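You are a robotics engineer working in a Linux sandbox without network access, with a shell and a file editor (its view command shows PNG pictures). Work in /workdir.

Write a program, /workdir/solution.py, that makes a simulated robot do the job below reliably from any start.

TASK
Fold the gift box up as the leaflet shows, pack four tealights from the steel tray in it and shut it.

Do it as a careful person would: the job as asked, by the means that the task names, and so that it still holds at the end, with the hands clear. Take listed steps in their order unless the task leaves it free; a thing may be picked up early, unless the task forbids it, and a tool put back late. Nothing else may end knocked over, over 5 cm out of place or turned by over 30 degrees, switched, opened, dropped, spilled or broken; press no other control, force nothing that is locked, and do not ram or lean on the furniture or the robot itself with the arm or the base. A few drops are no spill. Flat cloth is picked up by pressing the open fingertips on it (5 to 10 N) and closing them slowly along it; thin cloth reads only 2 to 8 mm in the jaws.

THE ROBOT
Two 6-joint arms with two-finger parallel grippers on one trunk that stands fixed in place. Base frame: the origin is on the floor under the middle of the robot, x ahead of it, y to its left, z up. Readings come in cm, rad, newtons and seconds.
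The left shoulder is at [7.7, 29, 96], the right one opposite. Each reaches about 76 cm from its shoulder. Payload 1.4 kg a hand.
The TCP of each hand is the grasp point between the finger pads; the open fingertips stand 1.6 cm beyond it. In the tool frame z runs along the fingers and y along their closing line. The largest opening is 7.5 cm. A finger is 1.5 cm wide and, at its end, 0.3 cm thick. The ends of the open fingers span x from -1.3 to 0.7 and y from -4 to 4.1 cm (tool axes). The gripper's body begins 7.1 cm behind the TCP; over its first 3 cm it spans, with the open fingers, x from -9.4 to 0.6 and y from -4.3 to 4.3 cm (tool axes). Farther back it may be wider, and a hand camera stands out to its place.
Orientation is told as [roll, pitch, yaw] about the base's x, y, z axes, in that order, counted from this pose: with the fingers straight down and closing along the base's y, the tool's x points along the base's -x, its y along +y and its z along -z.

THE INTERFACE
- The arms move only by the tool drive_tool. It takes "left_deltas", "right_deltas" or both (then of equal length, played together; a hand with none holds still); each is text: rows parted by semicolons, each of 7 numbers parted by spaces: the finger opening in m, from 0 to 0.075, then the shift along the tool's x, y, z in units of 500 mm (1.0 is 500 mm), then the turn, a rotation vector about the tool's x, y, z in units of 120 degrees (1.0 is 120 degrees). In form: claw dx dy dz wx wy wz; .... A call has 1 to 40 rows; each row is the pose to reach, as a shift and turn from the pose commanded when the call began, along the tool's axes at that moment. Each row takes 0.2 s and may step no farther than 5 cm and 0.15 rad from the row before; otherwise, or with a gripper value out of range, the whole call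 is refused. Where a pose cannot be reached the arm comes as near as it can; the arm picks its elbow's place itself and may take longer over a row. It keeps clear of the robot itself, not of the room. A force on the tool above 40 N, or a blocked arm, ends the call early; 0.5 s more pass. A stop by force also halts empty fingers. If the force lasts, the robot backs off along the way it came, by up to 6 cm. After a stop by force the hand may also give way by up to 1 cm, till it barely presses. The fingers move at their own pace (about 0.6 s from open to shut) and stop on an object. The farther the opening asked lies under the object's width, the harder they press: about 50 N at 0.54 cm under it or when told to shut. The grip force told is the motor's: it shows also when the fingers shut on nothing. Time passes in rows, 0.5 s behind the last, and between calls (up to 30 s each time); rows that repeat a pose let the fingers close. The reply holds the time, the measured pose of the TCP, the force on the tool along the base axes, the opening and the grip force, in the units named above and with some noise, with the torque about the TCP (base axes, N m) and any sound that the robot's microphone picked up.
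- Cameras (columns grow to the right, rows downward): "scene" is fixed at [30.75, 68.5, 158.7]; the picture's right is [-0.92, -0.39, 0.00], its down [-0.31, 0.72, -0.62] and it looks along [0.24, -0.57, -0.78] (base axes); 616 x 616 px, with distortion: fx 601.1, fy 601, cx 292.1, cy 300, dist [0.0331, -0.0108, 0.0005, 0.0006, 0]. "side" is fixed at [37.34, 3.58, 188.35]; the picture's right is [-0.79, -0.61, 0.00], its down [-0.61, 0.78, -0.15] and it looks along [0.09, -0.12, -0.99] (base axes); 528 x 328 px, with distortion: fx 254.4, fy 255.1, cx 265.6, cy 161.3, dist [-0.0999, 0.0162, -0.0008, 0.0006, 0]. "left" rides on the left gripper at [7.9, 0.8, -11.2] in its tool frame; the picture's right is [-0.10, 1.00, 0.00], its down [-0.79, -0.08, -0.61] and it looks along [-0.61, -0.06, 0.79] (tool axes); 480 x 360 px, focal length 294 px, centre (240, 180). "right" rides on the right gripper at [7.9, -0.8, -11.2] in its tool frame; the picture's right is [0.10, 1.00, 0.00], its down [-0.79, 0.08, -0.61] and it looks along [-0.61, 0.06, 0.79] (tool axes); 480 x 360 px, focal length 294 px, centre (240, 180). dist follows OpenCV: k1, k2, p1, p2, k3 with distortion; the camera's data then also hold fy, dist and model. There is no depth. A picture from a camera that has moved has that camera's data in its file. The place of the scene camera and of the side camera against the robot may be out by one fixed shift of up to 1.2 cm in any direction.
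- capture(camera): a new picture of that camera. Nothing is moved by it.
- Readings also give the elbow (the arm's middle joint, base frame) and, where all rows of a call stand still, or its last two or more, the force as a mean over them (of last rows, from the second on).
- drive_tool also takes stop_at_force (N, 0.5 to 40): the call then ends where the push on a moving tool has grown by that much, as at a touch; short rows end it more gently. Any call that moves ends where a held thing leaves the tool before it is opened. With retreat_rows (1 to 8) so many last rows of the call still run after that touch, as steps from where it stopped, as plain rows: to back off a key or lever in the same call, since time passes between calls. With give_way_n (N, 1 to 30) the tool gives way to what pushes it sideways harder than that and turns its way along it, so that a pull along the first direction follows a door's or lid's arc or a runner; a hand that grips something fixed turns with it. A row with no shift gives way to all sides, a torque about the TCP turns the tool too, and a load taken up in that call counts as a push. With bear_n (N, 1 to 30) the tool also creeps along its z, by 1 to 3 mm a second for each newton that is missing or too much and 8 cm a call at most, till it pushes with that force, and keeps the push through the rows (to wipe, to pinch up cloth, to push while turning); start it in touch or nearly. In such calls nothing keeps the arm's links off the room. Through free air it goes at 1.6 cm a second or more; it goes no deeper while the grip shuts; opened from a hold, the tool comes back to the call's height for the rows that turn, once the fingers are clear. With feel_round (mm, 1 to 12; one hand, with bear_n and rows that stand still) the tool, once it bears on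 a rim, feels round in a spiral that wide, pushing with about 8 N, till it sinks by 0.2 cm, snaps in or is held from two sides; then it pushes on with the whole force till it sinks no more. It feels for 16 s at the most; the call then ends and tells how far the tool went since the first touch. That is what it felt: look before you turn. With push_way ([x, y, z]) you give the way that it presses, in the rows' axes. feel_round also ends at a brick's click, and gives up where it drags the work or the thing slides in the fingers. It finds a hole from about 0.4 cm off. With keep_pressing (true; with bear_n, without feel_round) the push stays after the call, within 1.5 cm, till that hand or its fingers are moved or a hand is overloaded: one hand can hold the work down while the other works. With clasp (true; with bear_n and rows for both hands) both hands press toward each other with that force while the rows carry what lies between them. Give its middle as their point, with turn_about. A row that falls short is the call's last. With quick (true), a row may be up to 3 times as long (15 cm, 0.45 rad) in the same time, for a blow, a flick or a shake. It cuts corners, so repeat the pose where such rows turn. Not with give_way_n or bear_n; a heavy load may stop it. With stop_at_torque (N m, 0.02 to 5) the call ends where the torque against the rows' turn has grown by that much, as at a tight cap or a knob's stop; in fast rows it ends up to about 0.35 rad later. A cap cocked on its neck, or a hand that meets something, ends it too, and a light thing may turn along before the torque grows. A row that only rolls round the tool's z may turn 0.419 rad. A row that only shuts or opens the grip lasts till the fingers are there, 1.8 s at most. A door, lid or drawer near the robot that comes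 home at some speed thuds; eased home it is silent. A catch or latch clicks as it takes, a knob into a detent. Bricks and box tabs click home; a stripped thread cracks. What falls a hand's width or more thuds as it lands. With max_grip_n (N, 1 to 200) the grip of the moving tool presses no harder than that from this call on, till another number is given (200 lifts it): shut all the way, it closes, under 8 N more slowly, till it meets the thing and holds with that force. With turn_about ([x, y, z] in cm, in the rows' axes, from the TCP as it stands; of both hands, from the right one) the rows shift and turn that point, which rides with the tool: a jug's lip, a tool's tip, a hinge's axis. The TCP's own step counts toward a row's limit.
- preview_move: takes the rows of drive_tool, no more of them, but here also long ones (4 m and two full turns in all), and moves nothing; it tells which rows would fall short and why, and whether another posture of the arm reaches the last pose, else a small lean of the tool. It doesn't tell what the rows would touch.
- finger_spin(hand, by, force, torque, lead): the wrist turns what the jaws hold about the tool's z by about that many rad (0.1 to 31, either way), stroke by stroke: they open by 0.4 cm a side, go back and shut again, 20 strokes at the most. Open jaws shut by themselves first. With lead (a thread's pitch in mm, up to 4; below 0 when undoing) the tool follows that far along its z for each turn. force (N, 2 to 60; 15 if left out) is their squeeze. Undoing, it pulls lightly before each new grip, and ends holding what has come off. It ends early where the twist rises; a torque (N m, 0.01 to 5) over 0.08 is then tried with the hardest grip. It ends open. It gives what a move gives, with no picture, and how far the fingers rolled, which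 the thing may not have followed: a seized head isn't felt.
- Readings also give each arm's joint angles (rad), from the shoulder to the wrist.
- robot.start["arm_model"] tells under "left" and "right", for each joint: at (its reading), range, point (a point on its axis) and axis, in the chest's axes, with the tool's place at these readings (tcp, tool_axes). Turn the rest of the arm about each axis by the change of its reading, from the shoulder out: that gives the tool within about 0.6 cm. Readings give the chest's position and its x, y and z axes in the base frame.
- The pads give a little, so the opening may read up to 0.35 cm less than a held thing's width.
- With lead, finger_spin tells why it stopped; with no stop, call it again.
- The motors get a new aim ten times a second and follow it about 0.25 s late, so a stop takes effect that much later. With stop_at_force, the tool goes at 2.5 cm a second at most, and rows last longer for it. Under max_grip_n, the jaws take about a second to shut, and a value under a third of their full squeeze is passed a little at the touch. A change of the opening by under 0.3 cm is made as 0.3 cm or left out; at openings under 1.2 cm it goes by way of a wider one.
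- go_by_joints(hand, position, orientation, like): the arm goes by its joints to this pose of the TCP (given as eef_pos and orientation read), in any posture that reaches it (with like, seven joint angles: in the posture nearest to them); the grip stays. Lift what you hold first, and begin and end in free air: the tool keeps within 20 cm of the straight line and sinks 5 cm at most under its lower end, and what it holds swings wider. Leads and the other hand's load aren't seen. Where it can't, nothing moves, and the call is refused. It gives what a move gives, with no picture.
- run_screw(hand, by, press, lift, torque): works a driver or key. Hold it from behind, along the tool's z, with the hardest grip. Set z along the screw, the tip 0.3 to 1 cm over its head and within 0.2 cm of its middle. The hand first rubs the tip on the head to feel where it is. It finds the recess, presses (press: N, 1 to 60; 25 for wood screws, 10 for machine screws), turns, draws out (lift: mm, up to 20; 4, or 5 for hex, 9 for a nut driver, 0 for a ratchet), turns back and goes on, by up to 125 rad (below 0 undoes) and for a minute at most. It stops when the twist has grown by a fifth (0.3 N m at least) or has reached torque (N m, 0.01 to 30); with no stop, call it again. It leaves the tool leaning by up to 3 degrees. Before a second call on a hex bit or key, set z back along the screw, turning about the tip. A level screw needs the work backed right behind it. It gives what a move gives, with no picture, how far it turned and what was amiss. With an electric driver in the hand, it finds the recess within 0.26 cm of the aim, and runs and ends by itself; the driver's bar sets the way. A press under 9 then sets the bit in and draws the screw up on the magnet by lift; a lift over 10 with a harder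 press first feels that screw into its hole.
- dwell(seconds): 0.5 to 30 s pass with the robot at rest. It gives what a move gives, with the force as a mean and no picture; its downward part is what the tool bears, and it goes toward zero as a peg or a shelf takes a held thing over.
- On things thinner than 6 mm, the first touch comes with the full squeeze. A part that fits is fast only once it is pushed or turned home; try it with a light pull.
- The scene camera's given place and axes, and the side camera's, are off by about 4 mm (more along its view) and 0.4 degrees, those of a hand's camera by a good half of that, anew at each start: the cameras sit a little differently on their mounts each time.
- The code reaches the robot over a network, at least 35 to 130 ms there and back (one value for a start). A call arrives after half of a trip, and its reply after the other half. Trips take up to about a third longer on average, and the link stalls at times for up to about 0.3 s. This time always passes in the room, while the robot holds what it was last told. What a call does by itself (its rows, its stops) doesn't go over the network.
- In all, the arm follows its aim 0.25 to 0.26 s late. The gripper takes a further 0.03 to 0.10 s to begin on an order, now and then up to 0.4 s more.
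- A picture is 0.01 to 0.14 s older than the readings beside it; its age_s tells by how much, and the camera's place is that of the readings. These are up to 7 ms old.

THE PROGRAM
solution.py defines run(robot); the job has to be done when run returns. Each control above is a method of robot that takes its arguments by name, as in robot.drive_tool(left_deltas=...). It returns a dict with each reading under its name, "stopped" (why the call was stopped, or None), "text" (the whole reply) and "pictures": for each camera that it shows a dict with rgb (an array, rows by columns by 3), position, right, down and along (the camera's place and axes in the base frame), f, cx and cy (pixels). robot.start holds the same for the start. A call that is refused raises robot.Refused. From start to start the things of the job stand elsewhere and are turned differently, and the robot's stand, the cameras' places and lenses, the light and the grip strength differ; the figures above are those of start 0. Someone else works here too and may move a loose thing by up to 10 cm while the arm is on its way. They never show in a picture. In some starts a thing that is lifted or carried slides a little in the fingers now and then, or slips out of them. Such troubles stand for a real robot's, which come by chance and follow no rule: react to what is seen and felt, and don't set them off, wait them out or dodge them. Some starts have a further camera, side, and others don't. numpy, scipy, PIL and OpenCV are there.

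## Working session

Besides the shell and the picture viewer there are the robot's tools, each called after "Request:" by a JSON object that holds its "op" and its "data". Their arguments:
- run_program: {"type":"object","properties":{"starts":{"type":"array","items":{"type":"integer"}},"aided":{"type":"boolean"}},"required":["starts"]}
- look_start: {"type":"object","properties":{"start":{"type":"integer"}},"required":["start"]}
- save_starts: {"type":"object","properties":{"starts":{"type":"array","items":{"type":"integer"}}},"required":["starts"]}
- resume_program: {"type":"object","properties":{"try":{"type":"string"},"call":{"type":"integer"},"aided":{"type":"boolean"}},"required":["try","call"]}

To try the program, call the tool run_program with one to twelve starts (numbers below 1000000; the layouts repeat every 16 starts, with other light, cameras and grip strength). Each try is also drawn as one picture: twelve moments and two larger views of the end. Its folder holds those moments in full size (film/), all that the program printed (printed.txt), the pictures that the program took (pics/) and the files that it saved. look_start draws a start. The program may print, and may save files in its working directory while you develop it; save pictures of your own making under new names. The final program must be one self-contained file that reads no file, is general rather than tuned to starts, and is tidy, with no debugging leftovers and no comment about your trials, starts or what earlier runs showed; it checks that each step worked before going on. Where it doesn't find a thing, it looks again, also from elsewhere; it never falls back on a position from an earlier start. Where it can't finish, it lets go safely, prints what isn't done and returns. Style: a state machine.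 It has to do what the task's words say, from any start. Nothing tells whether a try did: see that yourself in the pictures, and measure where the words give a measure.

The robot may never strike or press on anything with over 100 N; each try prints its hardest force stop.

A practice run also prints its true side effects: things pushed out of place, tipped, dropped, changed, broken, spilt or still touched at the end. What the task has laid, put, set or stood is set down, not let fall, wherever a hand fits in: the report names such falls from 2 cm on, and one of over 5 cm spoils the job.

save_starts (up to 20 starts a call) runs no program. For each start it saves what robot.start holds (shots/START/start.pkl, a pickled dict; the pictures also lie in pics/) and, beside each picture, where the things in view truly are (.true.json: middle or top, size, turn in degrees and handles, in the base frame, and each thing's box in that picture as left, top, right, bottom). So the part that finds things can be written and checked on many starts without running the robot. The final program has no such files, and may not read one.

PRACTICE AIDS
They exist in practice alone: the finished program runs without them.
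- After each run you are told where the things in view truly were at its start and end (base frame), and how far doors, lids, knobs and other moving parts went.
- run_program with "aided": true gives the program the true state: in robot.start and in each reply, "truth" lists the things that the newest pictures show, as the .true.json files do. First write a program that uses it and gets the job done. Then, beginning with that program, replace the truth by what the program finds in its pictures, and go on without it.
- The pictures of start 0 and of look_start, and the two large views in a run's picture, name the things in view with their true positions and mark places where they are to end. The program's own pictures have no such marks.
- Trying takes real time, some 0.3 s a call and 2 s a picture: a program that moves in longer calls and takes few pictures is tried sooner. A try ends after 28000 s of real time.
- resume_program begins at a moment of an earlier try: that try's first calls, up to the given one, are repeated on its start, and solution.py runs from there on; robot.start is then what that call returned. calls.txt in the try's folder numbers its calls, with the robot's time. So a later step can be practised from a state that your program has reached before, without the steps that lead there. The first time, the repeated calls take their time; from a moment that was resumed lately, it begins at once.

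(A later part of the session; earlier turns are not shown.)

View /workdir/runs/002_start2/pics/000_scene.png

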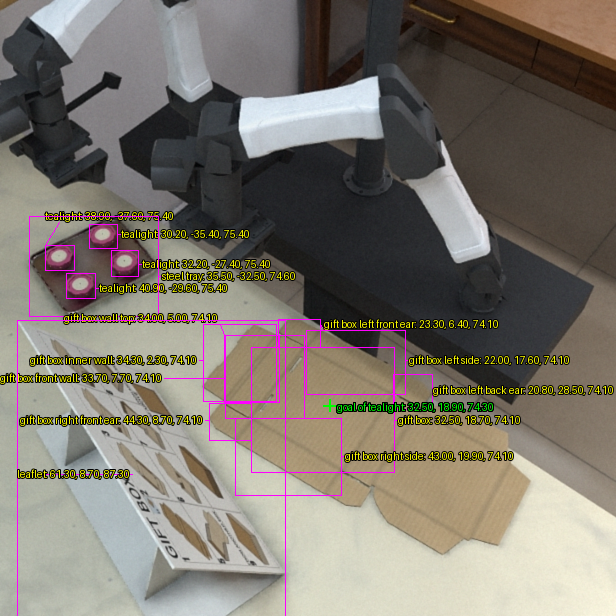

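```bash
cd /workdir; python3 -c "
import pickle, numpy as np, cv2
for cam in ['side','left']:
  ims=[]
  for s in range(16):
    d=pickle.load(open(f'shots/{s}/start.pkl','rb'))
    p=d['pictures'][cam]
    if cam=='side': print(s,p['rgb'].shape,p['position'],p['along'],p['f'])
    im=p['rgb'][:,:,::-1]
    h,w=im.shape[:2]; k=min(500/w,360/h)
    im=cv2.resize(im,None,fx=k,fy=k,interpolation=cv2.INTER_AREA)
    o=np.zeros((360,500,3),np.uint8); o[:im.shape[0],:im.shape[1]]=im
    cv2.putText(o,str(s),(5,25),0,1,(0,255,255),2)
    ims.append(o)
  cv2.imwrite(f'v/{cam}.png',np.vstack([np.hstack(ims[i*4:i*4+4]) for i in range(4)]))
d=pickle.load(open(f'shots/15/start.pkl','rb'))
im=d['pictures']['scene']['rgb'][:,:,::-1]
cv2.imwrite('v/leaf.png',cv2.resize(im[40:400,340:616],None,fx=4,fy=4,interpolation=cv2.INTER_CUBIC))
"

```

```text
0 (328, 528, 3) [ 37.34   3.58 188.35] [ 0.0894 -0.115  -0.9893] 254.4
1 (328, 528, 3) [ 56.63  27.15 177.39] [-0.1917 -0.1564 -0.9689] 316.1
2 (328, 528, 3) [ -0.37  48.21 210.2 ] [ 0.2159 -0.3033 -0.9281] 373.0
3 (328, 528, 3) [ 63.96  12.07 175.37] [-0.3532 -0.0636 -0.9334] 369.8
4 (328, 528, 3) [ 35.74   2.57 180.21] [ 0.0065 -0.0955 -0.9954] 308.5
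5 (328, 528, 3) [ 64.51  20.22 210.46] [-0.2972 -0.0386 -0.954 ] 407.7
6 (328, 528, 3) [ 59.65  39.22 209.35] [-0.1559 -0.152  -0.976 ] 407.7
7 (328, 528, 3) [ 79.25 -26.69 181.34] [-0.3252  0.289  -0.9004] 325.7
8 (328, 528, 3) [  7.76  27.44 212.47] [ 0.2588 -0.1491 -0.9543] 407.7
9 (328, 528, 3) [ 22.58  -7.99 184.76] [ 0.3024 -0.0183 -0.953 ] 404.7
10 (328, 528, 3) [ 31.23  31.44 178.93] [ 0.0997 -0.2839 -0.9537] 292.1
11 (328, 528, 3) [ -2.62  46.4  205.78] [ 0.2548 -0.2647 -0.9301] 407.7
12 (328, 528, 3) [ 29.47  16.06 176.11] [ 0.1778 -0.0327 -0.9835] 401.5
13 (328, 528, 3) [ -2.35  21.4  223.98] [ 0.2968 -0.095  -0.9502] 407.7
14 (328, 528, 3) [  5.42  42.13 215.66] [ 0.2186 -0.2094 -0.9531] 407.7
15 (328, 528, 3) [ 10.4   12.02 209.65] [ 0.2822  0.0334 -0.9588] 407.7
```

View /workdir/v/side.png

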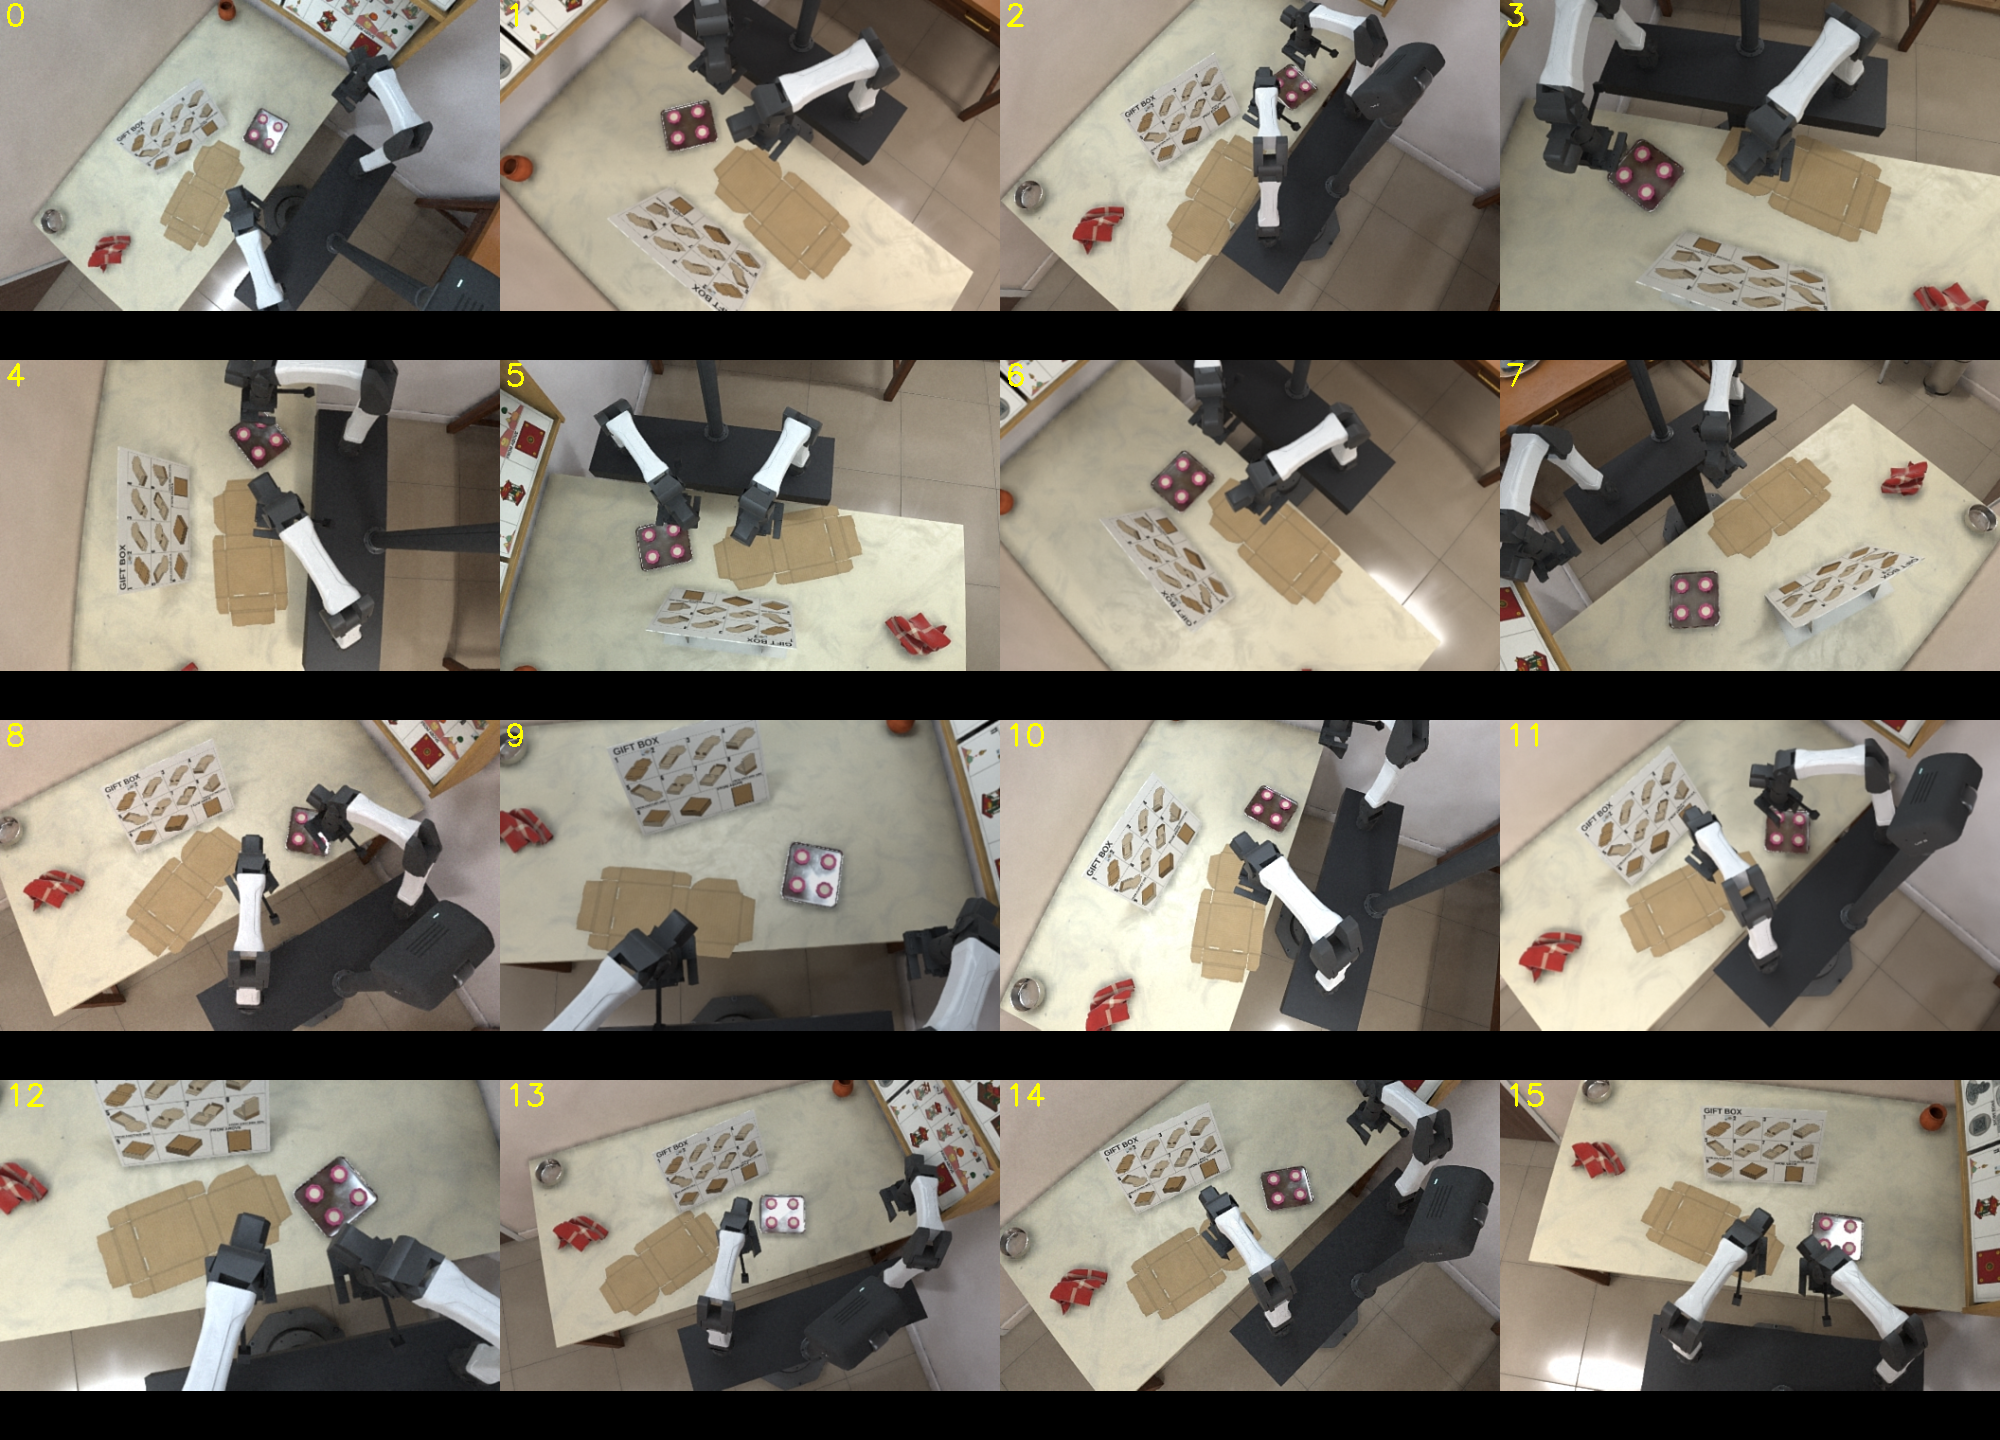

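View /workdir/v/left.png

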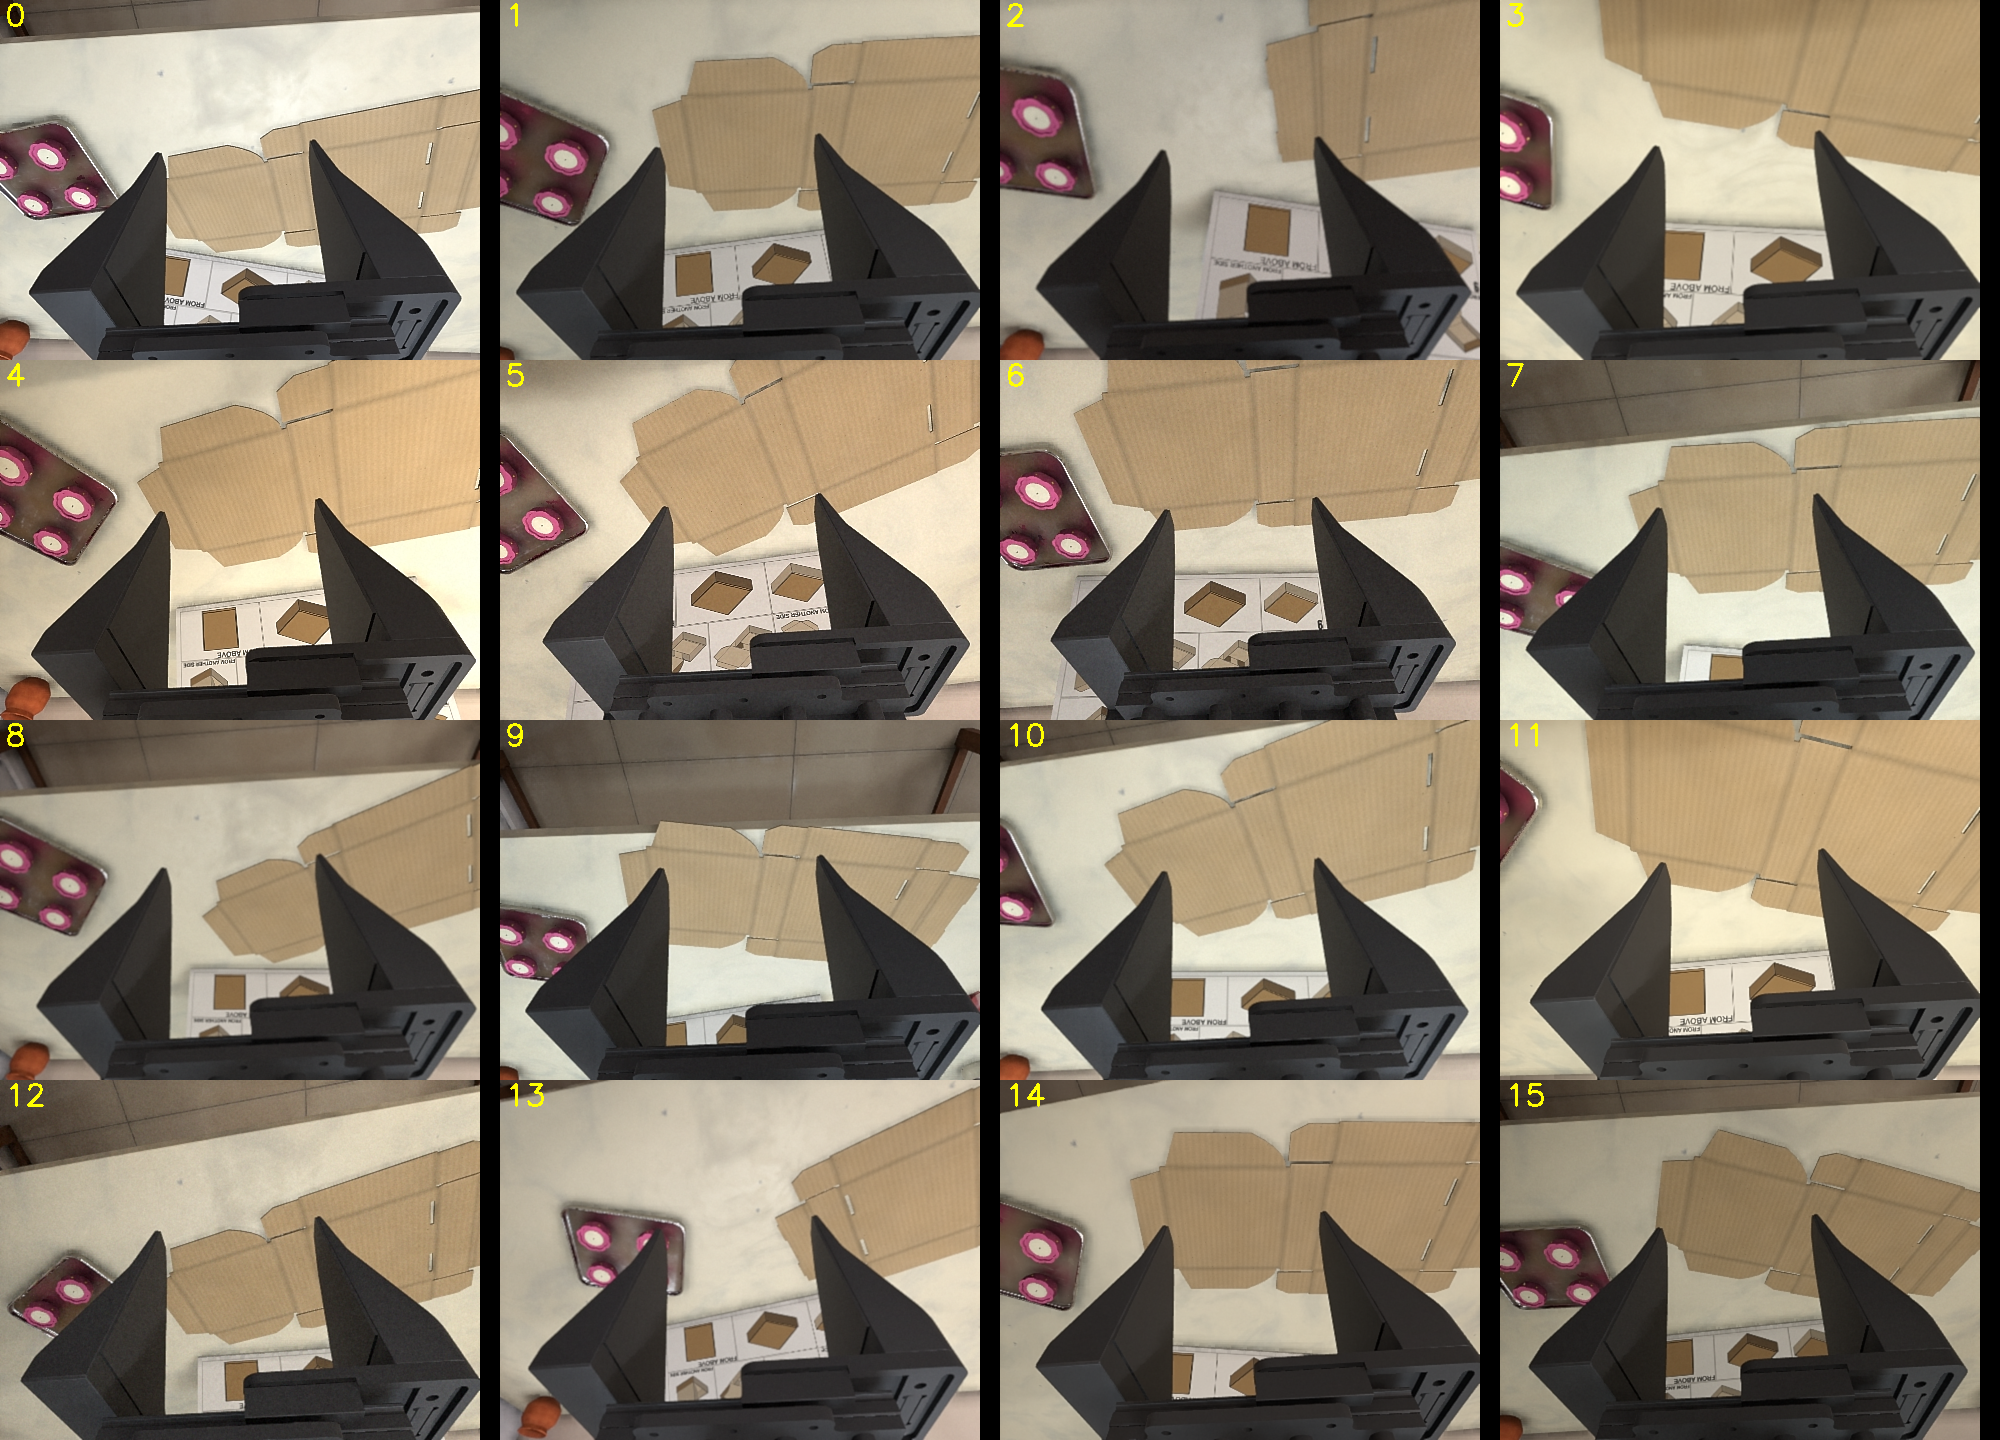

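```bash
cd /workdir; cat > solution.py <<'E'
import numpy as np, time, os, sys
def run(robot):
    print(os.getcwd(), sys.version, os.cpu_count())
    print([a for a in dir(robot) if not a.startswith('_')])
    print(robot.start.keys())
    t=time.time()
    r=robot.drive_tool(left_deltas="0.075 0 0 -0.05 0 0 0; 0.075 0 0 -0.1 0 0 0")
    print(time.time()-t, r['text'], list(r.keys()), list(r['pictures']))
    t=time.time()
    r=robot.dwell(seconds=1)
    print(time.time()-t, r['text'])
    t=time.time()
    r=robot.preview_move(left_deltas="0.075 0 0 -0.05 0 0 0; 0.075 -1 0 -0.1 0 0 0")
    print(time.time()-t, r)
    t=time.time()
    r=robot.go_by_joints(hand='left',position=[38,20,98],orientation=[0,0,0])
    print(time.time()-t, r['text'])
    t=time.time()
    r=robot.capture(camera='left')
    print(time.time()-t, r['text'], r.get('truth'))
    t=time.time()
    r=robot.go_by_joints(hand='right',position=[38,-10,98],orientation=[0,0,0])
    print(time.time()-t, r['text'])
    for c in ['right','scene','side']:
        t=time.time()
        r=robot.capture(camera=c)
        print(time.time()-t, r['t'] if 't' in r else None, [x['name'] for x in r.get('truth',[])] if isinstance(r.get('truth'),list) else r.get('truth'))
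E
```

```text
(no output)
```

Request:
{"op": "run_program", "data": {"starts": [0], "aided": true}}

```text
start 0: the program ran to its end; ended at 6 s after 9 calls; force stops 0; side effects: none; picture: runs/003_start0/film.png
truly, at the start (base frame, cm): gift box middle [52.7, 27.2, 74.1], turned -170.0 degrees; tealight middle [52.4, -17.1, 75.4], turned 69.0 degrees; gift box inside top [52.7, 27.1, 74.3], turned -170.0 degrees; tealight middle [53.8, -26.0, 75.4], turned 29.0 degrees; tealight middle [44.3, -18.4, 75.4], turned 49.0 degrees; tealight middle [45.7, -27.3, 75.4], turned 9.0 degrees; gift box right back ear middle [44.3, 14.5, 74.1], turned to 0.0 degrees (shut 90.0, open 0.0); gift box right lid wing middle [47.3, 3.9, 74.1], turned to 0.0 degrees (shut 90.0, open 0.0); gift box right side middle [42.3, 25.3, 74.1], turned to 0.0 degrees (shut 90.0, open 0.0); gift box back wall middle [54.7, 16.4, 74.1], turned to -0.0 degrees (shut 90.0, open 0.0); leaflet middle [48.0, -64.4, 125.3], turned -180.0 degrees; gift box lid middle [56.6, 6.0, 74.1], turned to 0.0 degrees (shut 90.0, open 0.0); gift box right front ear middle [40.3, 36.4, 74.1], turned to -0.0 degrees (shut 90.0, open 0.0); gift box lid flap middle [58.5, -3.9, 74.1], turned to 0.0 degrees (shut 90.0, open 0.0); gift box front wall middle [50.7, 38.1, 74.1], turned to -0.0 degrees (shut 90.0, open 0.0); gift box left back ear middle [65.1, 18.3, 74.1], turned to 0.0 degrees (shut 90.0, open 0.0)
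truly, at the end (base frame, cm): gift box middle [52.7, 27.2, 74.1], turned -170.0 degrees; tealight middle [52.4, -17.1, 75.4], turned 69.0 degrees; gift box inside top [52.7, 27.1, 74.3], turned -170.0 degrees; tealight middle [53.8, -26.0, 75.4], turned 29.0 degrees; tealight middle [44.3, -18.4, 75.4], turned 49.0 degrees; tealight middle [45.7, -27.3, 75.4], turned 9.0 degrees; gift box right side middle [42.3, 25.3, 74.1], turned to 0.0 degrees (shut 90.0, open 0.0); gift box right back ear middle [44.3, 14.5, 74.1], turned to 0.0 degrees (shut 90.0, open 0.0); steel tray middle [49.0, -22.2, 74.6], turned -171.0 degrees; gift box right lid wing middle [47.3, 3.9, 74.1], turned to 0.0 degrees (shut 90.0, open 0.0); gift box right front ear middle [40.3, 36.4, 74.1], turned to -0.0 degrees (shut 90.0, open 0.0); gift box back wall middle [54.7, 16.4, 74.1], turned to -0.0 degrees (shut 90.0, open 0.0); gift box lid flap middle [58.5, -3.9, 74.1], turned to 0.0 degrees (shut 90.0, open 0.0); gift box front wall middle [50.7, 38.1, 74.1], turned to -0.0 degrees (shut 90.0, open 0.0); gift box lid middle [56.6, 6.0, 74.1], turned to 0.0 degrees (shut 90.0, open 0.0); gift box wall top middle [50.2, 40.8, 74.1], turned to -0.0 degrees (shut 90.0, open 0.0)
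truly, parts that move: gift box right back ear turns from 90 (shut) to 0 (open) degrees: 0 at the start, 0 to 0 on the way, 0 at the end; gift box right lid wing turns from 90 (shut) to 0 (open) degrees: 0 at the start, 0 to 0 on the way, 0 at the end; gift box right side turns from 90 (shut) to 0 (open) degrees: 0 at the start, 0 to 0 on the way, 0 at the end; gift box back wall turns from 90 (shut) to 0 (open) degrees: -0 at the start, -0 to -0 on the way, -0 at the end; gift box lid turns from 90 (shut) to 0 (open) degrees: 0 at the start, 0 to 0 on the way, 0 at the end; gift box right front ear turns from 90 (shut) to 0 (open) degrees: -0 at the start, -0 to -0 on the way, -0 at the end; gift box lid flap turns from 90 (shut) to 0 (open) degrees: 0 at the start, 0 to 0 on the way, 0 at the end; gift box front wall turns from 90 (shut) to 0 (open) degrees: -0 at the start, -0 to -0 on the way, -0 at the end
e': [50.7, 38.1, 74.1], 'moves': 'turns', 'axis': [0.98, 0.18, 0.0], 'pivot': [51.1, 35.8, 74.1], 'now': -0.0, 'shut_open': [90.0, 0.0]}, {'name': 'gift box lid', 'centre': [56.6, 6.0, 74.1], 'moves': 'turns', 'axis': [-0.98, -0.18, 0.0], 'pivot': [55.2, 14.0, 74.1], 'now': 0.0, 'shut_open': [90.0, 0.0]}, {'name': 'leaflet', 'centre': [48.0, -64.4, 125.3], 'size': [42.0, 19.3, 26.5], 'yaw': -180.0, 'tilt': 0, 'foot_top_z': [112.0, 138.5]}, {'name': 'gift box wall top', 'centre': [50.2, 40.8, 74.1], 'moves': 'turns', 'axis': [0.98, 0.18, 0.0], 'pivot': [50.3, 40.5, 74.1], 'now': -0.0, 'shut_open': [90.0, 0.0]}, {'name': 'gift box inner wall', 'centre': [49.7, 43.5, 74.1], 'handles': [[49.4, 45.0, 74.1]], 'moves': 'turns', 'axis': [0.98, 0.18, 0.0], 'pivot': [50.1, 41.1, 74.1], 'now': 0.0, 'shut_open': [90.0, 0.0]}]
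1.212890386581421 t: 5.2
left_eef_pos: [37.9, 19.98, 98.77]
left_orientation: [-0.012, -0.007, 0.019]
left_force: [1.0, 0.1, 1.8]
left_moment: [-0.01, 0.09, 0.03]
left_finger_gap: 7.5
left_grip_force: 0.1
left_joint angles: [0.264, 0.4, 0.0, 1.312, 1.419, 1.56, 0.283]
left_elbow: [17.78, 26.79, 120.31]
right_eef_pos: [37.9, -9.82, 98.23]
right_orientation: [0.01, -0.024, 0.059]
right_force: [-6.3, -3.8, -2.4]
right_moment: [0.04, -0.1, 0.07]
right_finger_gap: 7.5
right_grip_force: 0.0
right_joint angles: [0.513, 0.565, 0.0, 1.082, 1.468, 1.573, 0.454]
right_elbow: [20.1, -22.1, 118.32]
chest position: [0.01, 0.0, 96.01]
chest axes: [[1.0, 0.0001, 0.0], [-0.0001, 1.0, 0.0], [0.0, 0.0, 1.0]]
1.046111822128296 None ['gift box', 'tealight', 'gift box inside', 'tealight', 'tealight', 'tealight', 'gift box right side', 'gift box right back ear', 'steel tray', 'gift box right lid wing', 'gift box right front ear', 'gift box back wall', 'gift box lid flap', 'gift box front wall', 'gift box lid', 'gift box wall top']
0.9977455139160156 None ['gift box', 'tealight', 'gift box inside', 'tealight', 'tealight', 'tealight', 'gift box right side', 'gift box right back ear', 'steel tray', 'gift box right lid wing', 'gift box right front ear', 'gift box back wall', 'gift box lid flap', 'gift box front wall', 'gift box lid', 'gift box wall top']
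0.58333420753479 None ['gift box', 'tealight', 'gift box inside', 'tealight', 'tealight', 'tealight', 'gift box right side', 'gift box right back ear', 'steel tray', 'gift box right lid wing', 'gift box right front ear', 'gift box back wall', 'gift box lid flap', 'gift box front wall', 'gift box lid', 'gift box wall top']
```

```bash
cd /workdir; ls -R runs/003_start0; cut -c1-420 runs/003_start0/printed.txt | grep -v -E "^(right_(eef|ori|force|mom|fing|grip|joint|elbow)|chest)" | head -70; cat runs/003_start0/calls.txt
```

```text
runs/003_start0:
calls.txt
film
film.png
pics
printed.txt
solution.py

runs/003_start0/film:
00_0s.png
01_0s.png
02_5s.png
03_5s.png
04_5s.png
05_5s.png
06_5s.png
07_5s.png
08_5s.png
09_5s.png
10_6s.png
11_6s.png

runs/003_start0/pics:
000_left.json
000_left.png
000_right.json
000_right.png
000_scene.json
000_scene.png
000_side.json
000_side.png
005_left.json
005_left.png
008_right.json
008_right.png
009_scene.json
009_scene.png
010_side.json
010_side.png
/workdir/runs/003_start0 3.13.15 (main, Aug  5 2026, 12:25:43) [GCC 15.3.0] 2
['Refused', 'start']
dict_keys(['stopped', 'text', 't', 'left_eef_pos', 'left_orientation', 'left_force', 'left_moment', 'left_finger_gap', 'left_grip_force', 'left_joint angles', 'left_elbow', 'right_eef_pos', 'right_orientation', 'right_force', 'right_moment', 'right_finger_gap', 'right_grip_force', 'right_joint angles', 'right_elbow', 'chest position', 'chest axes', 'truth', 'pictures', 'arm_model'])
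0.8022105693817139 t: 1.0
left_eef_pos: [31.35, 11.57, 102.25]
left_orientation: [-0.038, -0.021, -0.012]
left_force: [-3.8, 3.2, -1.4]
left_moment: [-0.02, -0.07, 0.0]
left_finger_gap: 7.5
left_grip_force: 0.1
left_joint angles: [0.545, 0.284, 0.0, 1.326, 1.492, 1.548, 0.534]
left_elbow: [14.0, 25.1, 121.29]
left joints allow a turn about the tool's z of: [0.349, -1.571]
1.1479580402374268 t: 2.6
left_eef_pos: [30.94, 11.83, 102.33]
left_orientation: [-0.028, -0.003, -0.012]
left_force: [-2.5, 2.8, -2.7]
left_mean force: [-3.56, 2.0, -3.27]
left_moment: [-0.02, -0.03, -0.03]
left_finger_gap: 7.5
left_grip_force: 0.1
left_joint angles: [0.545, 0.284, 0.0, 1.326, 1.515, 1.548, 0.534]
left_elbow: [14.0, 25.1, 121.29]
right_mean force: [-0.03, 0.05, -0.28]
0.17609643936157227 {'stopped': None, 'text': 'left hand would fall short: row 1, 2 (row 1: joint 4 at its end (1 is at the shoulder); short by 2.5 cm and 0.0 rad; no clear posture reaches the last pose from here)', 'left hand would fall short': 'row 1, 2 (row 1: joint 4 at its end (1 is at the shoulder); short by 2.5 cm and 0.0 rad; no clear posture reaches the last pose from here)', 'truth': [{'name': 'gift box', '
0.8483331203460693 t: 3.6
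left_eef_pos: [37.74, 19.87, 98.81]
left_orientation: [-0.01, -0.002, 0.046]
left_force: [0.1, 0.1, 2.5]
left_moment: [-0.06, 0.1, 0.07]
left_finger_gap: 7.5
left_grip_force: 0.0
left_joint angles: [0.264, 0.4, 0.0, 1.312, 1.426, 1.56, 0.309]
left_elbow: [17.78, 26.79, 120.31]
0.6073150634765625 taken [{'name': 'gift box', 'centre': [52.7, 27.2, 74.1], 'size': [16.3, 17.3, 0.3], 'yaw': -170.0, 'tilt': 0, 'foot_top_z': [74.0, 74.3]}, {'name': 'tealight', 'centre': [52.4, -17.1, 75.4], 'size': [4.9, 4.9, 2.0], 'yaw': 69.0, 'tilt': 0, 'foot_top_z': [74.4, 76.4]}, {'name': 'gift box inside', 'top': [52.7, 27.1, 74.3], 'size': [13.6, 13.6], 'yaw': -170.0}, {'name': 'tealight', 'centre': [53.8, 
1.212890386581421 t: 5.2
left_eef_pos: [37.9, 19.98, 98.77]
left_orientation: [-0.012, -0.007, 0.019]
left_force: [1.0, 0.1, 1.8]
left_moment: [-0.01, 0.09, 0.03]
left_finger_gap: 7.5
left_grip_force: 0.1
left_joint angles: [0.264, 0.4, 0.0, 1.312, 1.419, 1.56, 0.283]
left_elbow: [17.78, 26.79, 120.31]
1.046111822128296 None ['gift box', 'tealight', 'gift box inside', 'tealight', 'tealight', 'tealight', 'gift box right side', 'gift box right back ear', 'steel tray', 'gift box right lid wing', 'gift box right front ear', 'gift box back wall', 'gift box lid flap', 'gift box front wall', 'gift box lid', 'gift box wall top']
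0.9977455139160156 None ['gift box', 'tealight', 'gift box inside', 'tealight', 'tealight', 'tealight', 'gift box right side', 'gift box right back ear', 'steel tray', 'gift box right lid wing', 'gift box right front ear', 'gift box back wall', 'gift box lid flap', 'gift box front wall', 'gift box lid', 'gift box wall top']
0.58333420753479 None ['gift box', 'tealight', 'gift box inside', 'tealight', 'tealight', 'tealight', 'gift box right side', 'gift box right back ear', 'steel tray', 'gift box right lid wing', 'gift box right front ear', 'gift box back wall', 'gift box lid flap', 'gift box front wall', 'gift box lid', 'gift box wall top']
1 1.0 s drive_tool
2 2.6 s dwell
3 2.7 s preview_move
4 3.6 s go_by_joints
5 3.7 s capture
6 5.2 s go_by_joints
7 5.4 s capture
8 5.5 s capture
9 5.6 s capture
```

```bash
cd /workdir; cat > cam.py <<'E'
import numpy as np, cv2, pickle, json, glob
def project(p,P):
    P=np.asarray(P,float)-p['position']
    z=P@np.asarray(p['along']); x=P@np.asarray(p['right'])/z; y=P@np.asarray(p['down'])/z
    if 'dist' in p:
        k1,k2,p1,p2,k3=p['dist']; r=x*x+y*y; g=1+k1*r+k2*r*r+k3*r**3
        x,y=x*g+2*p1*x*y+p2*(r+2*x*x),y*g+p1*(r+2*y*y)+2*p2*x*y
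    u=np.stack([p['f']*x+p['cx'],p.get('fy',p['f'])*y+p['cy']],-1)
    u[z<=0]=-1e4
    return u
def topdown(p,z=74,xr=(5,100),yr=(-60,90),k=3.3):
    xs=np.arange(xr[1],xr[0],-1/k); ys=np.arange(yr[1],yr[0],-1/k)
    X,Y=np.meshgrid(xs,ys,indexing='ij')
    u=project(p,np.stack([X,Y,X*0+z],-1)).astype(np.float32)
    return cv2.remap(p['rgb'],u[...,0],u[...,1],cv2.INTER_LINEAR)
def load(s): return pickle.load(open(f'/workdir/shots/{s}/start.pkl','rb'))
def loadpic(f):
    p=json.load(open(f.replace('.png','.json')))
    for k in ('position','right','down','along'): p[k]=np.array(p[k])
    p['rgb']=cv2.imread(f)[:,:,::-1].copy()
    return p
E
python3 -c "
from cam import *
ims=[]
for s in range(16):
    d=load(s); im=topdown(d['pictures']['side'])[:,:,::-1].copy()
    f=lambda x,y:(int((90-y)*3.3),int((100-x)*3.3))
    for y in (30,-30):
        cv2.circle(im,f(6,y),int(52*3.3),(0,255,0),1); cv2.circle(im,f(6,y),int(65*3.3),(255,0,0),1)
    for x in range(20,100,20):
        for y in range(-40,90,20): cv2.circle(im,f(x,y),2,(0,0,255) if y else (255,0,255),-1)
    cv2.putText(im,str(s),(5,25),0,1,(0,255,255),2); ims.append(im)
cv2.imwrite('v/top.png',np.vstack([np.hstack(ims[i*4:i*4+4]) for i in range(4)]))
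"

```

```text
(no output)
```

View /workdir/v/top.png

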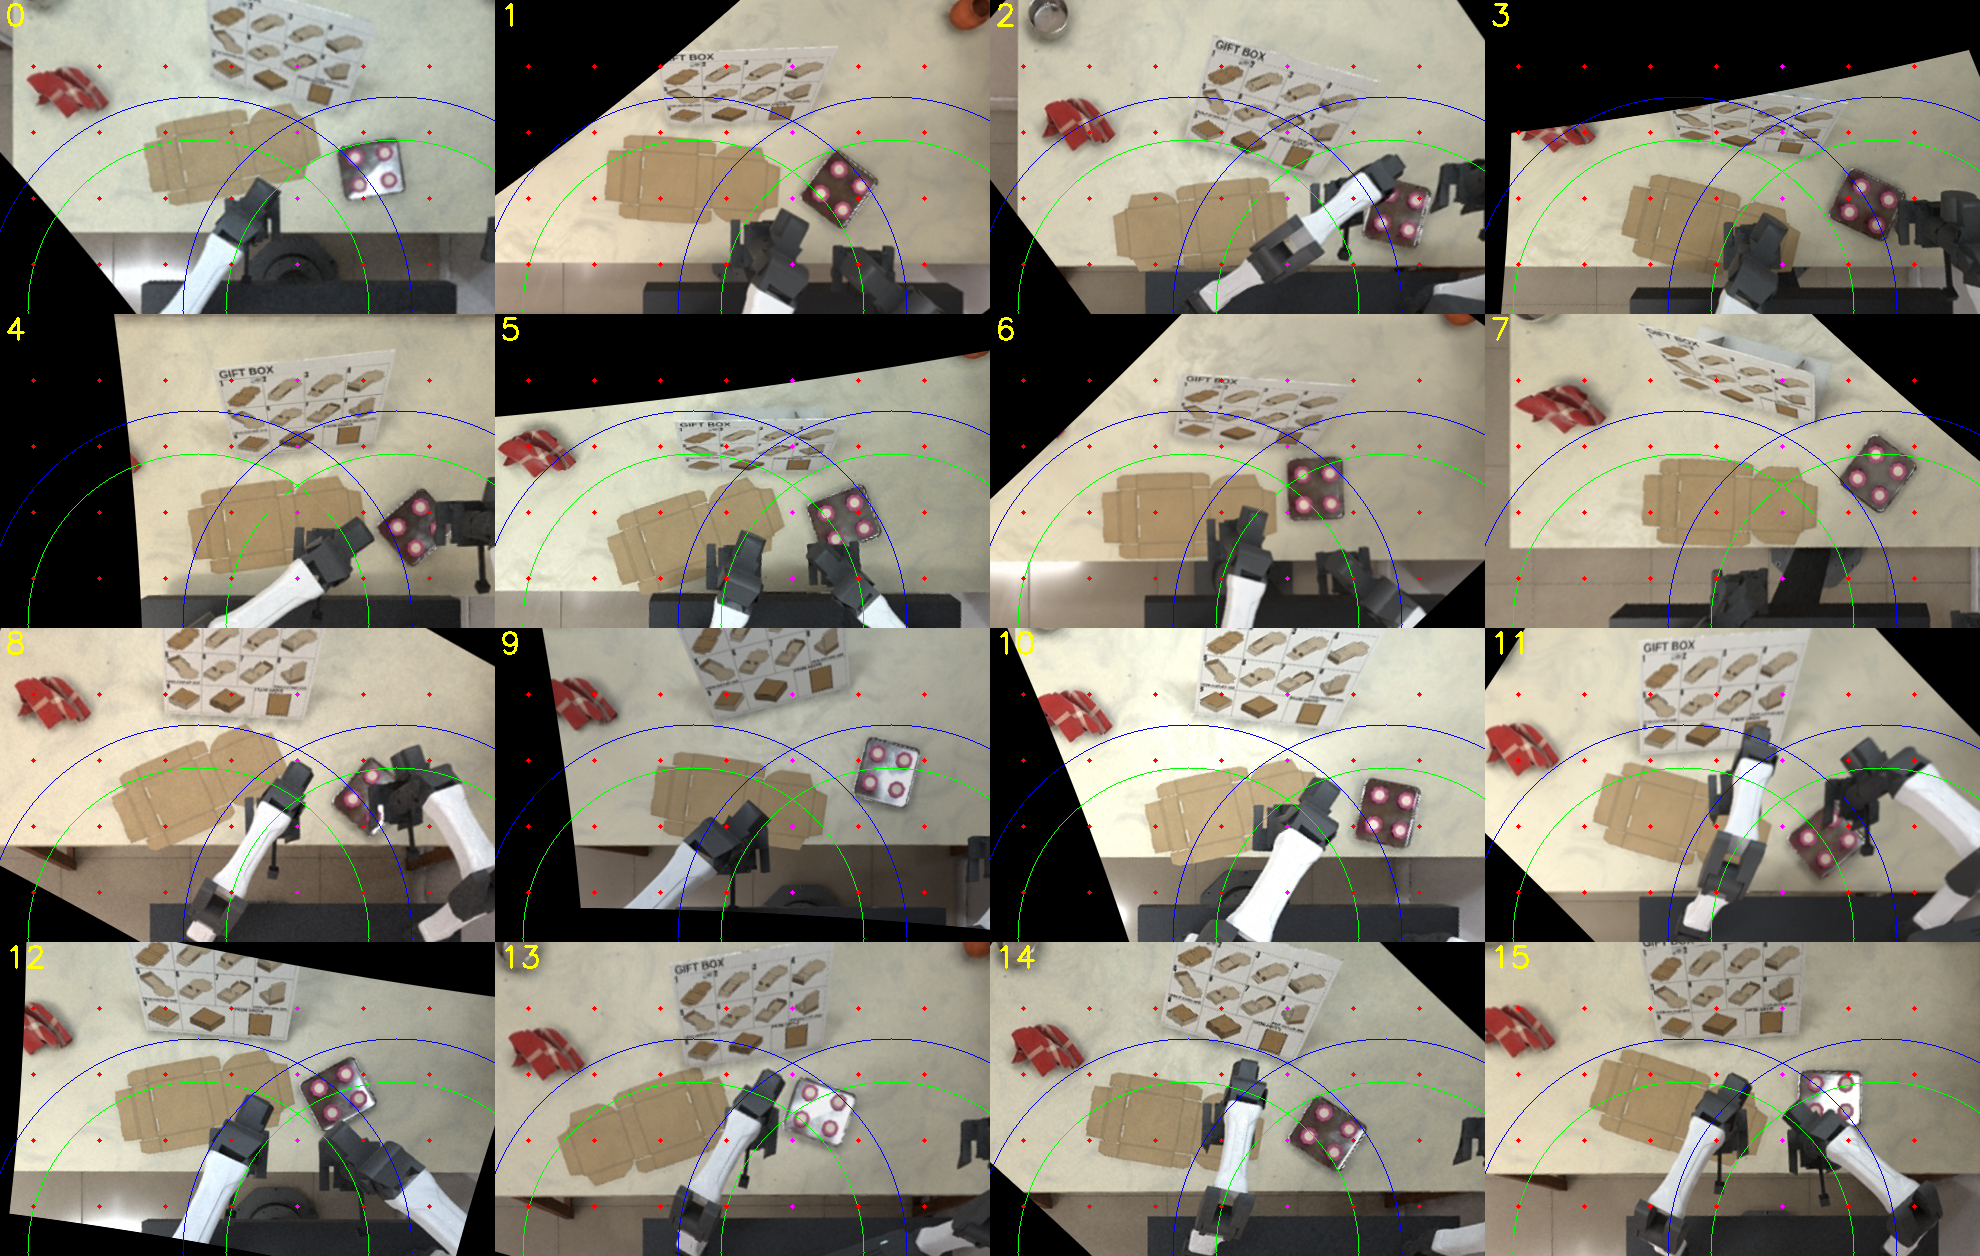

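```bash
cd /workdir; cat > lib.py <<'E'
import numpy as np, cv2, time
from scipy.spatial.transform import Rotation as Rot
R0=np.diag([-1.,1.,-1.])
def rv(v): return Rot.from_rotvec(np.asarray(v,float)).as_matrix()
def logm(R): return Rot.from_matrix(R).as_rotvec()
def rx(d): return rv([np.radians(d),0,0])
def ry(d): return rv([0,np.radians(d),0])
def rz(d): return rv([0,0,np.radians(d)])
def from_rpy(o): return Rot.from_euler('xyz',o).as_matrix()@R0
def to_rpy(R): return Rot.from_matrix(R@R0).as_euler('xyz')
def T(R=None,p=(0,0,0)):
    M=np.eye(4)
    if R is not None: M[:3,:3]=R
    M[:3,3]=p; return M
def inv(M): return T(M[:3,:3].T,-M[:3,:3].T@M[:3,3])
def lerp(A,B,s): return T(A[:3,:3]@rv(s*logm(A[:3,:3].T@B[:3,:3])),A[:3,3]+s*(B[:3,3]-A[:3,3]))
J=[0,1,3,4,5,6]
class Kin:
    def __init__(s,m,chest=(0,0,96)):
        s.at=np.array(m['at'])[J]; s.rng=np.array(m['range'])[J]
        s.pt=np.array(m['point'])[J]+chest; s.ax=np.array(m['axis'])[J]; s.ax/=np.linalg.norm(s.ax,axis=1)[:,None]
        s.M=T(Rot.from_matrix(np.array(m['tool_axes']).T).as_matrix(),np.array(m['tcp'])+chest)
    def chain(s,q):
        A=np.eye(4); P=[];W=[]
        for i in range(6):
            P.append(A[:3,:3]@s.pt[i]+A[:3,3]); W.append(A[:3,:3]@s.ax[i])
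            R=cv2.Rodrigues(s.ax[i]*(q[i]-s.at[i]))[0]
            A=A@T(R,s.pt[i]-R@s.pt[i])
        return A@s.M,np.array(P),np.array(W)
    def fk(s,q): return s.chain(q)[0]
    def jac(s,q):
        M,P,W=s.chain(q); return np.vstack([np.cross(W,M[:3,3]-P).T,W.T])
    def ik(s,G,q=None,n=40):
        if q is None:
            q=np.array([0,0.6,1.4,1.0,1.57,0]); a=np.arctan2(G[1,3]-s.pt[0][1],G[0,3]-s.pt[0][0]); q[0]=a*s.ax[0][2]
        q=np.array(q,float); w=np.array([1,1,1,20,20,20.])
        for _ in range(n):
            M,P,W=s.chain(q); e=np.r_[G[:3,3]-M[:3,3],cv2.Rodrigues(G[:3,:3]@M[:3,:3].T)[0].ravel()]*w
            if e@e<1e-5: break
            Jm=np.vstack([np.cross(W,M[:3,3]-P).T,W.T])*w[:,None]
            d=np.linalg.solve(Jm.T@Jm+1.0*np.eye(6),Jm.T@e); d*=min(1,0.4/np.abs(d).max())
            q=np.clip(q+d,s.rng[:,0],s.rng[:,1])
        return q,np.sqrt(e@e)
class Rig:
    def __init__(s,robot):
        s.robot=robot; s.r=robot.start; s.truth={}
        s.cmd={h:s.pose(h) for h in('left','right')}; s.gap={h:s.r[h+'_finger_gap'] for h in s.cmd}
        s.kin={h:Kin(robot.start['arm_model'][h]) for h in s.cmd} if 'arm_model' in robot.start else None
        s.note(robot.start)
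    def note(s,r):
        if 'left_eef_pos' in r: s.r=r
        for t in r.get('truth',[]) or []: s.truth[t['name']]=t
        return r
    def pose(s,h): return T(from_rpy(s.r[h+'_orientation']),s.r[h+'_eef_pos'])
    def q(s,h): return np.array(s.r[h+'_joint angles'])[J]
    def goto(s,h,M,**k):
        r=s.note(s.robot.go_by_joints(hand=h,position=[float(x) for x in M[:3,3]],orientation=[float(x) for x in to_rpy(M[:3,:3])],**k)); s.cmd[h]=M.copy(); return r
    def look(s,c): return s.note(s.robot.capture(camera=c))['pictures'][c]
    def dwell(s,t): return s.note(s.robot.dwell(seconds=t))
    def rows(s,tr,**k):
        n=len(next(iter(tr.values()))); r=None
        for a in range(0,n,40):
            args={}
            for h,w in tr.items():
                I=inv(s.cmd[h]); L=[]
                for M,g in w[a:a+40]:
                    D=I@M; L.append(' '.join('%.6f'%x for x in np.r_[np.clip(g,0,7.5)/100,D[:3,3]/50,logm(D[:3,:3])/np.radians(120)]))
                args[h+'_deltas']='; '.join(L)
            r=s.note(s.robot.drive_tool(**args,**k))
            for h,w in tr.items(): s.cmd[h],s.gap[h]=w[a:a+40][-1][0].copy(),w[a:a+40][-1][1]
            if r['stopped'] or 'short' in r['text']: print('   !!',r['stopped'],[l for l in r['text'].split('\n') if 'short' in l])
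            if r['stopped']: break
        return r
    def path(s,h,way,step=2.0,turn=0.12):
        A,g=s.cmd[h],s.gap[h]; out=[]
        for w in way:
            B,g2=w if isinstance(w,tuple) else (w,g)
            n=max(1,int(np.ceil(max(np.linalg.norm(B[:3,3]-A[:3,3])/step,np.linalg.norm(logm(A[:3,:3].T@B[:3,:3]))/turn,abs(g2-g)/2.5)-1e-6)))
            out+=[(lerp(A,B,i/n),g+(g2-g)*i/n) for i in range(1,n+1)]; A,g=B,g2
        return out
    def move(s,h,*way,step=2.0,turn=0.12,**k): return s.rows({h:s.path(h,way,step,turn)},**k)
    def grip(s,h,g,**k): return s.rows({h:[(s.cmd[h],g)]*2},**k)
    def say(s,h,tag='',F=None):
        M=s.pose(h); C=s.cmd[h]; F=np.eye(4) if F is None else F; Ri=F[:3,:3].T
        print(f"{tag:14s} {h[0]} t={s.r['t']:.1f} p={np.round((inv(F)@M)[:3,3],2)} err={np.round(Ri@(M[:3,3]-C[:3,3]),2)} rerr={np.round(np.degrees(Ri@logm(M[:3,:3]@C[:3,:3].T)),1)} F={np.round(Ri@s.r[h+'_force'],1)} gap={s.r[h+'_finger_gap']} gf={s.r[h+'_grip_force']}", s.r.get('sound',''))
    def angles(s): return {n[9:]:t['now'] for n,t in s.truth.items() if 'now' in t and abs(t['now'])>0.5}
    def boxT(s):
        b=s.truth['gift box']; return T(rz(b['yaw']),[b['centre'][0],b['centre'][1],74.0])
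E
cat > solution.py <<'E'
import sys; sys.path.insert(0,'/workdir')
from lib import *
def run(robot):
    g=Rig(robot)
    g.goto('right',T(rz(90)@ry(-45)@R0,[36,-18,100]))
    g.say('right')
    p=g.look('right'); print(p['position'],p['along'])
    for yaw,gap in ((0,7.5),(0,0),(45,0),(90,0),(90,7.5),(-45,0),(-90,0),(-90,3)):
        try:
            g.goto('left',T(rz(yaw)@R0,[36,3,93]))
        except robot.Refused as e:
            print(e); continue
        g.grip('left',gap); g.say('left',str(yaw)); g.look('right')
        if gap==0 and yaw==0: g.look('left')
    g.goto('right',T(R0,[30,-30,98]))
    g.grip('left',7.5)
    g.goto('left',T(ry(-55)@R0,[50,10,92])); g.look('left')
    g.goto('left',T(ry(-55)@R0,[50,22,92])); g.look('left')
    g.goto('left',T(ry(10)@R0,[36,12,92])); g.look('left')
    g.goto('left',T(ry(10)@R0,[36,32,92])); g.look('left')
E
python3 -c "
from lib import *; from cam import load
d=load(4)
for h in ('left','right'):
    k=Kin(d['arm_model'][h]); M,P,W=k.chain(np.array([0,0,np.pi/2,np.pi/2,np.pi/2,0])); print(np.round(M,3),np.round(P,2),np.round(W,3))
"
```

```text
[[ -1.     -0.     -0.     28.094]
 [ -0.      1.     -0.     29.995]
 [  0.     -0.     -1.    104.373]
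 [  0.      0.      0.      1.   ]] [[  6.    30.    91.91]
 [  8.    30.    96.  ]
 [  8.    30.   122.41]
 [ 32.49  30.   128.4 ]
 [ 36.45  30.   121.  ]
 [ 32.5   30.   117.46]] [[ 0.  0. -1.]
 [-0.  1.  0.]
 [-0.  1.  0.]
 [-0.  1.  0.]
 [ 1.  0. -0.]
 [ 0.  0.  1.]]
[[ -1.      0.      0.     28.1  ]
 [  0.      1.     -0.    -29.998]
 [ -0.     -0.     -1.    104.374]
 [  0.      0.      0.      1.   ]] [[  6.   -30.    91.91]
 [  7.99 -29.99  96.  ]
 [  7.99 -29.99 122.4 ]
 [ 32.5  -30.   128.4 ]
 [ 36.45 -30.   121.01]
 [ 32.51 -30.   117.48]] [[ 0.  0.  1.]
 [-0.  1.  0.]
 [-0.  1. -0.]
 [-0.  1.  0.]
 [-1.  0. -0.]
 [ 0. -0. -1.]]
```

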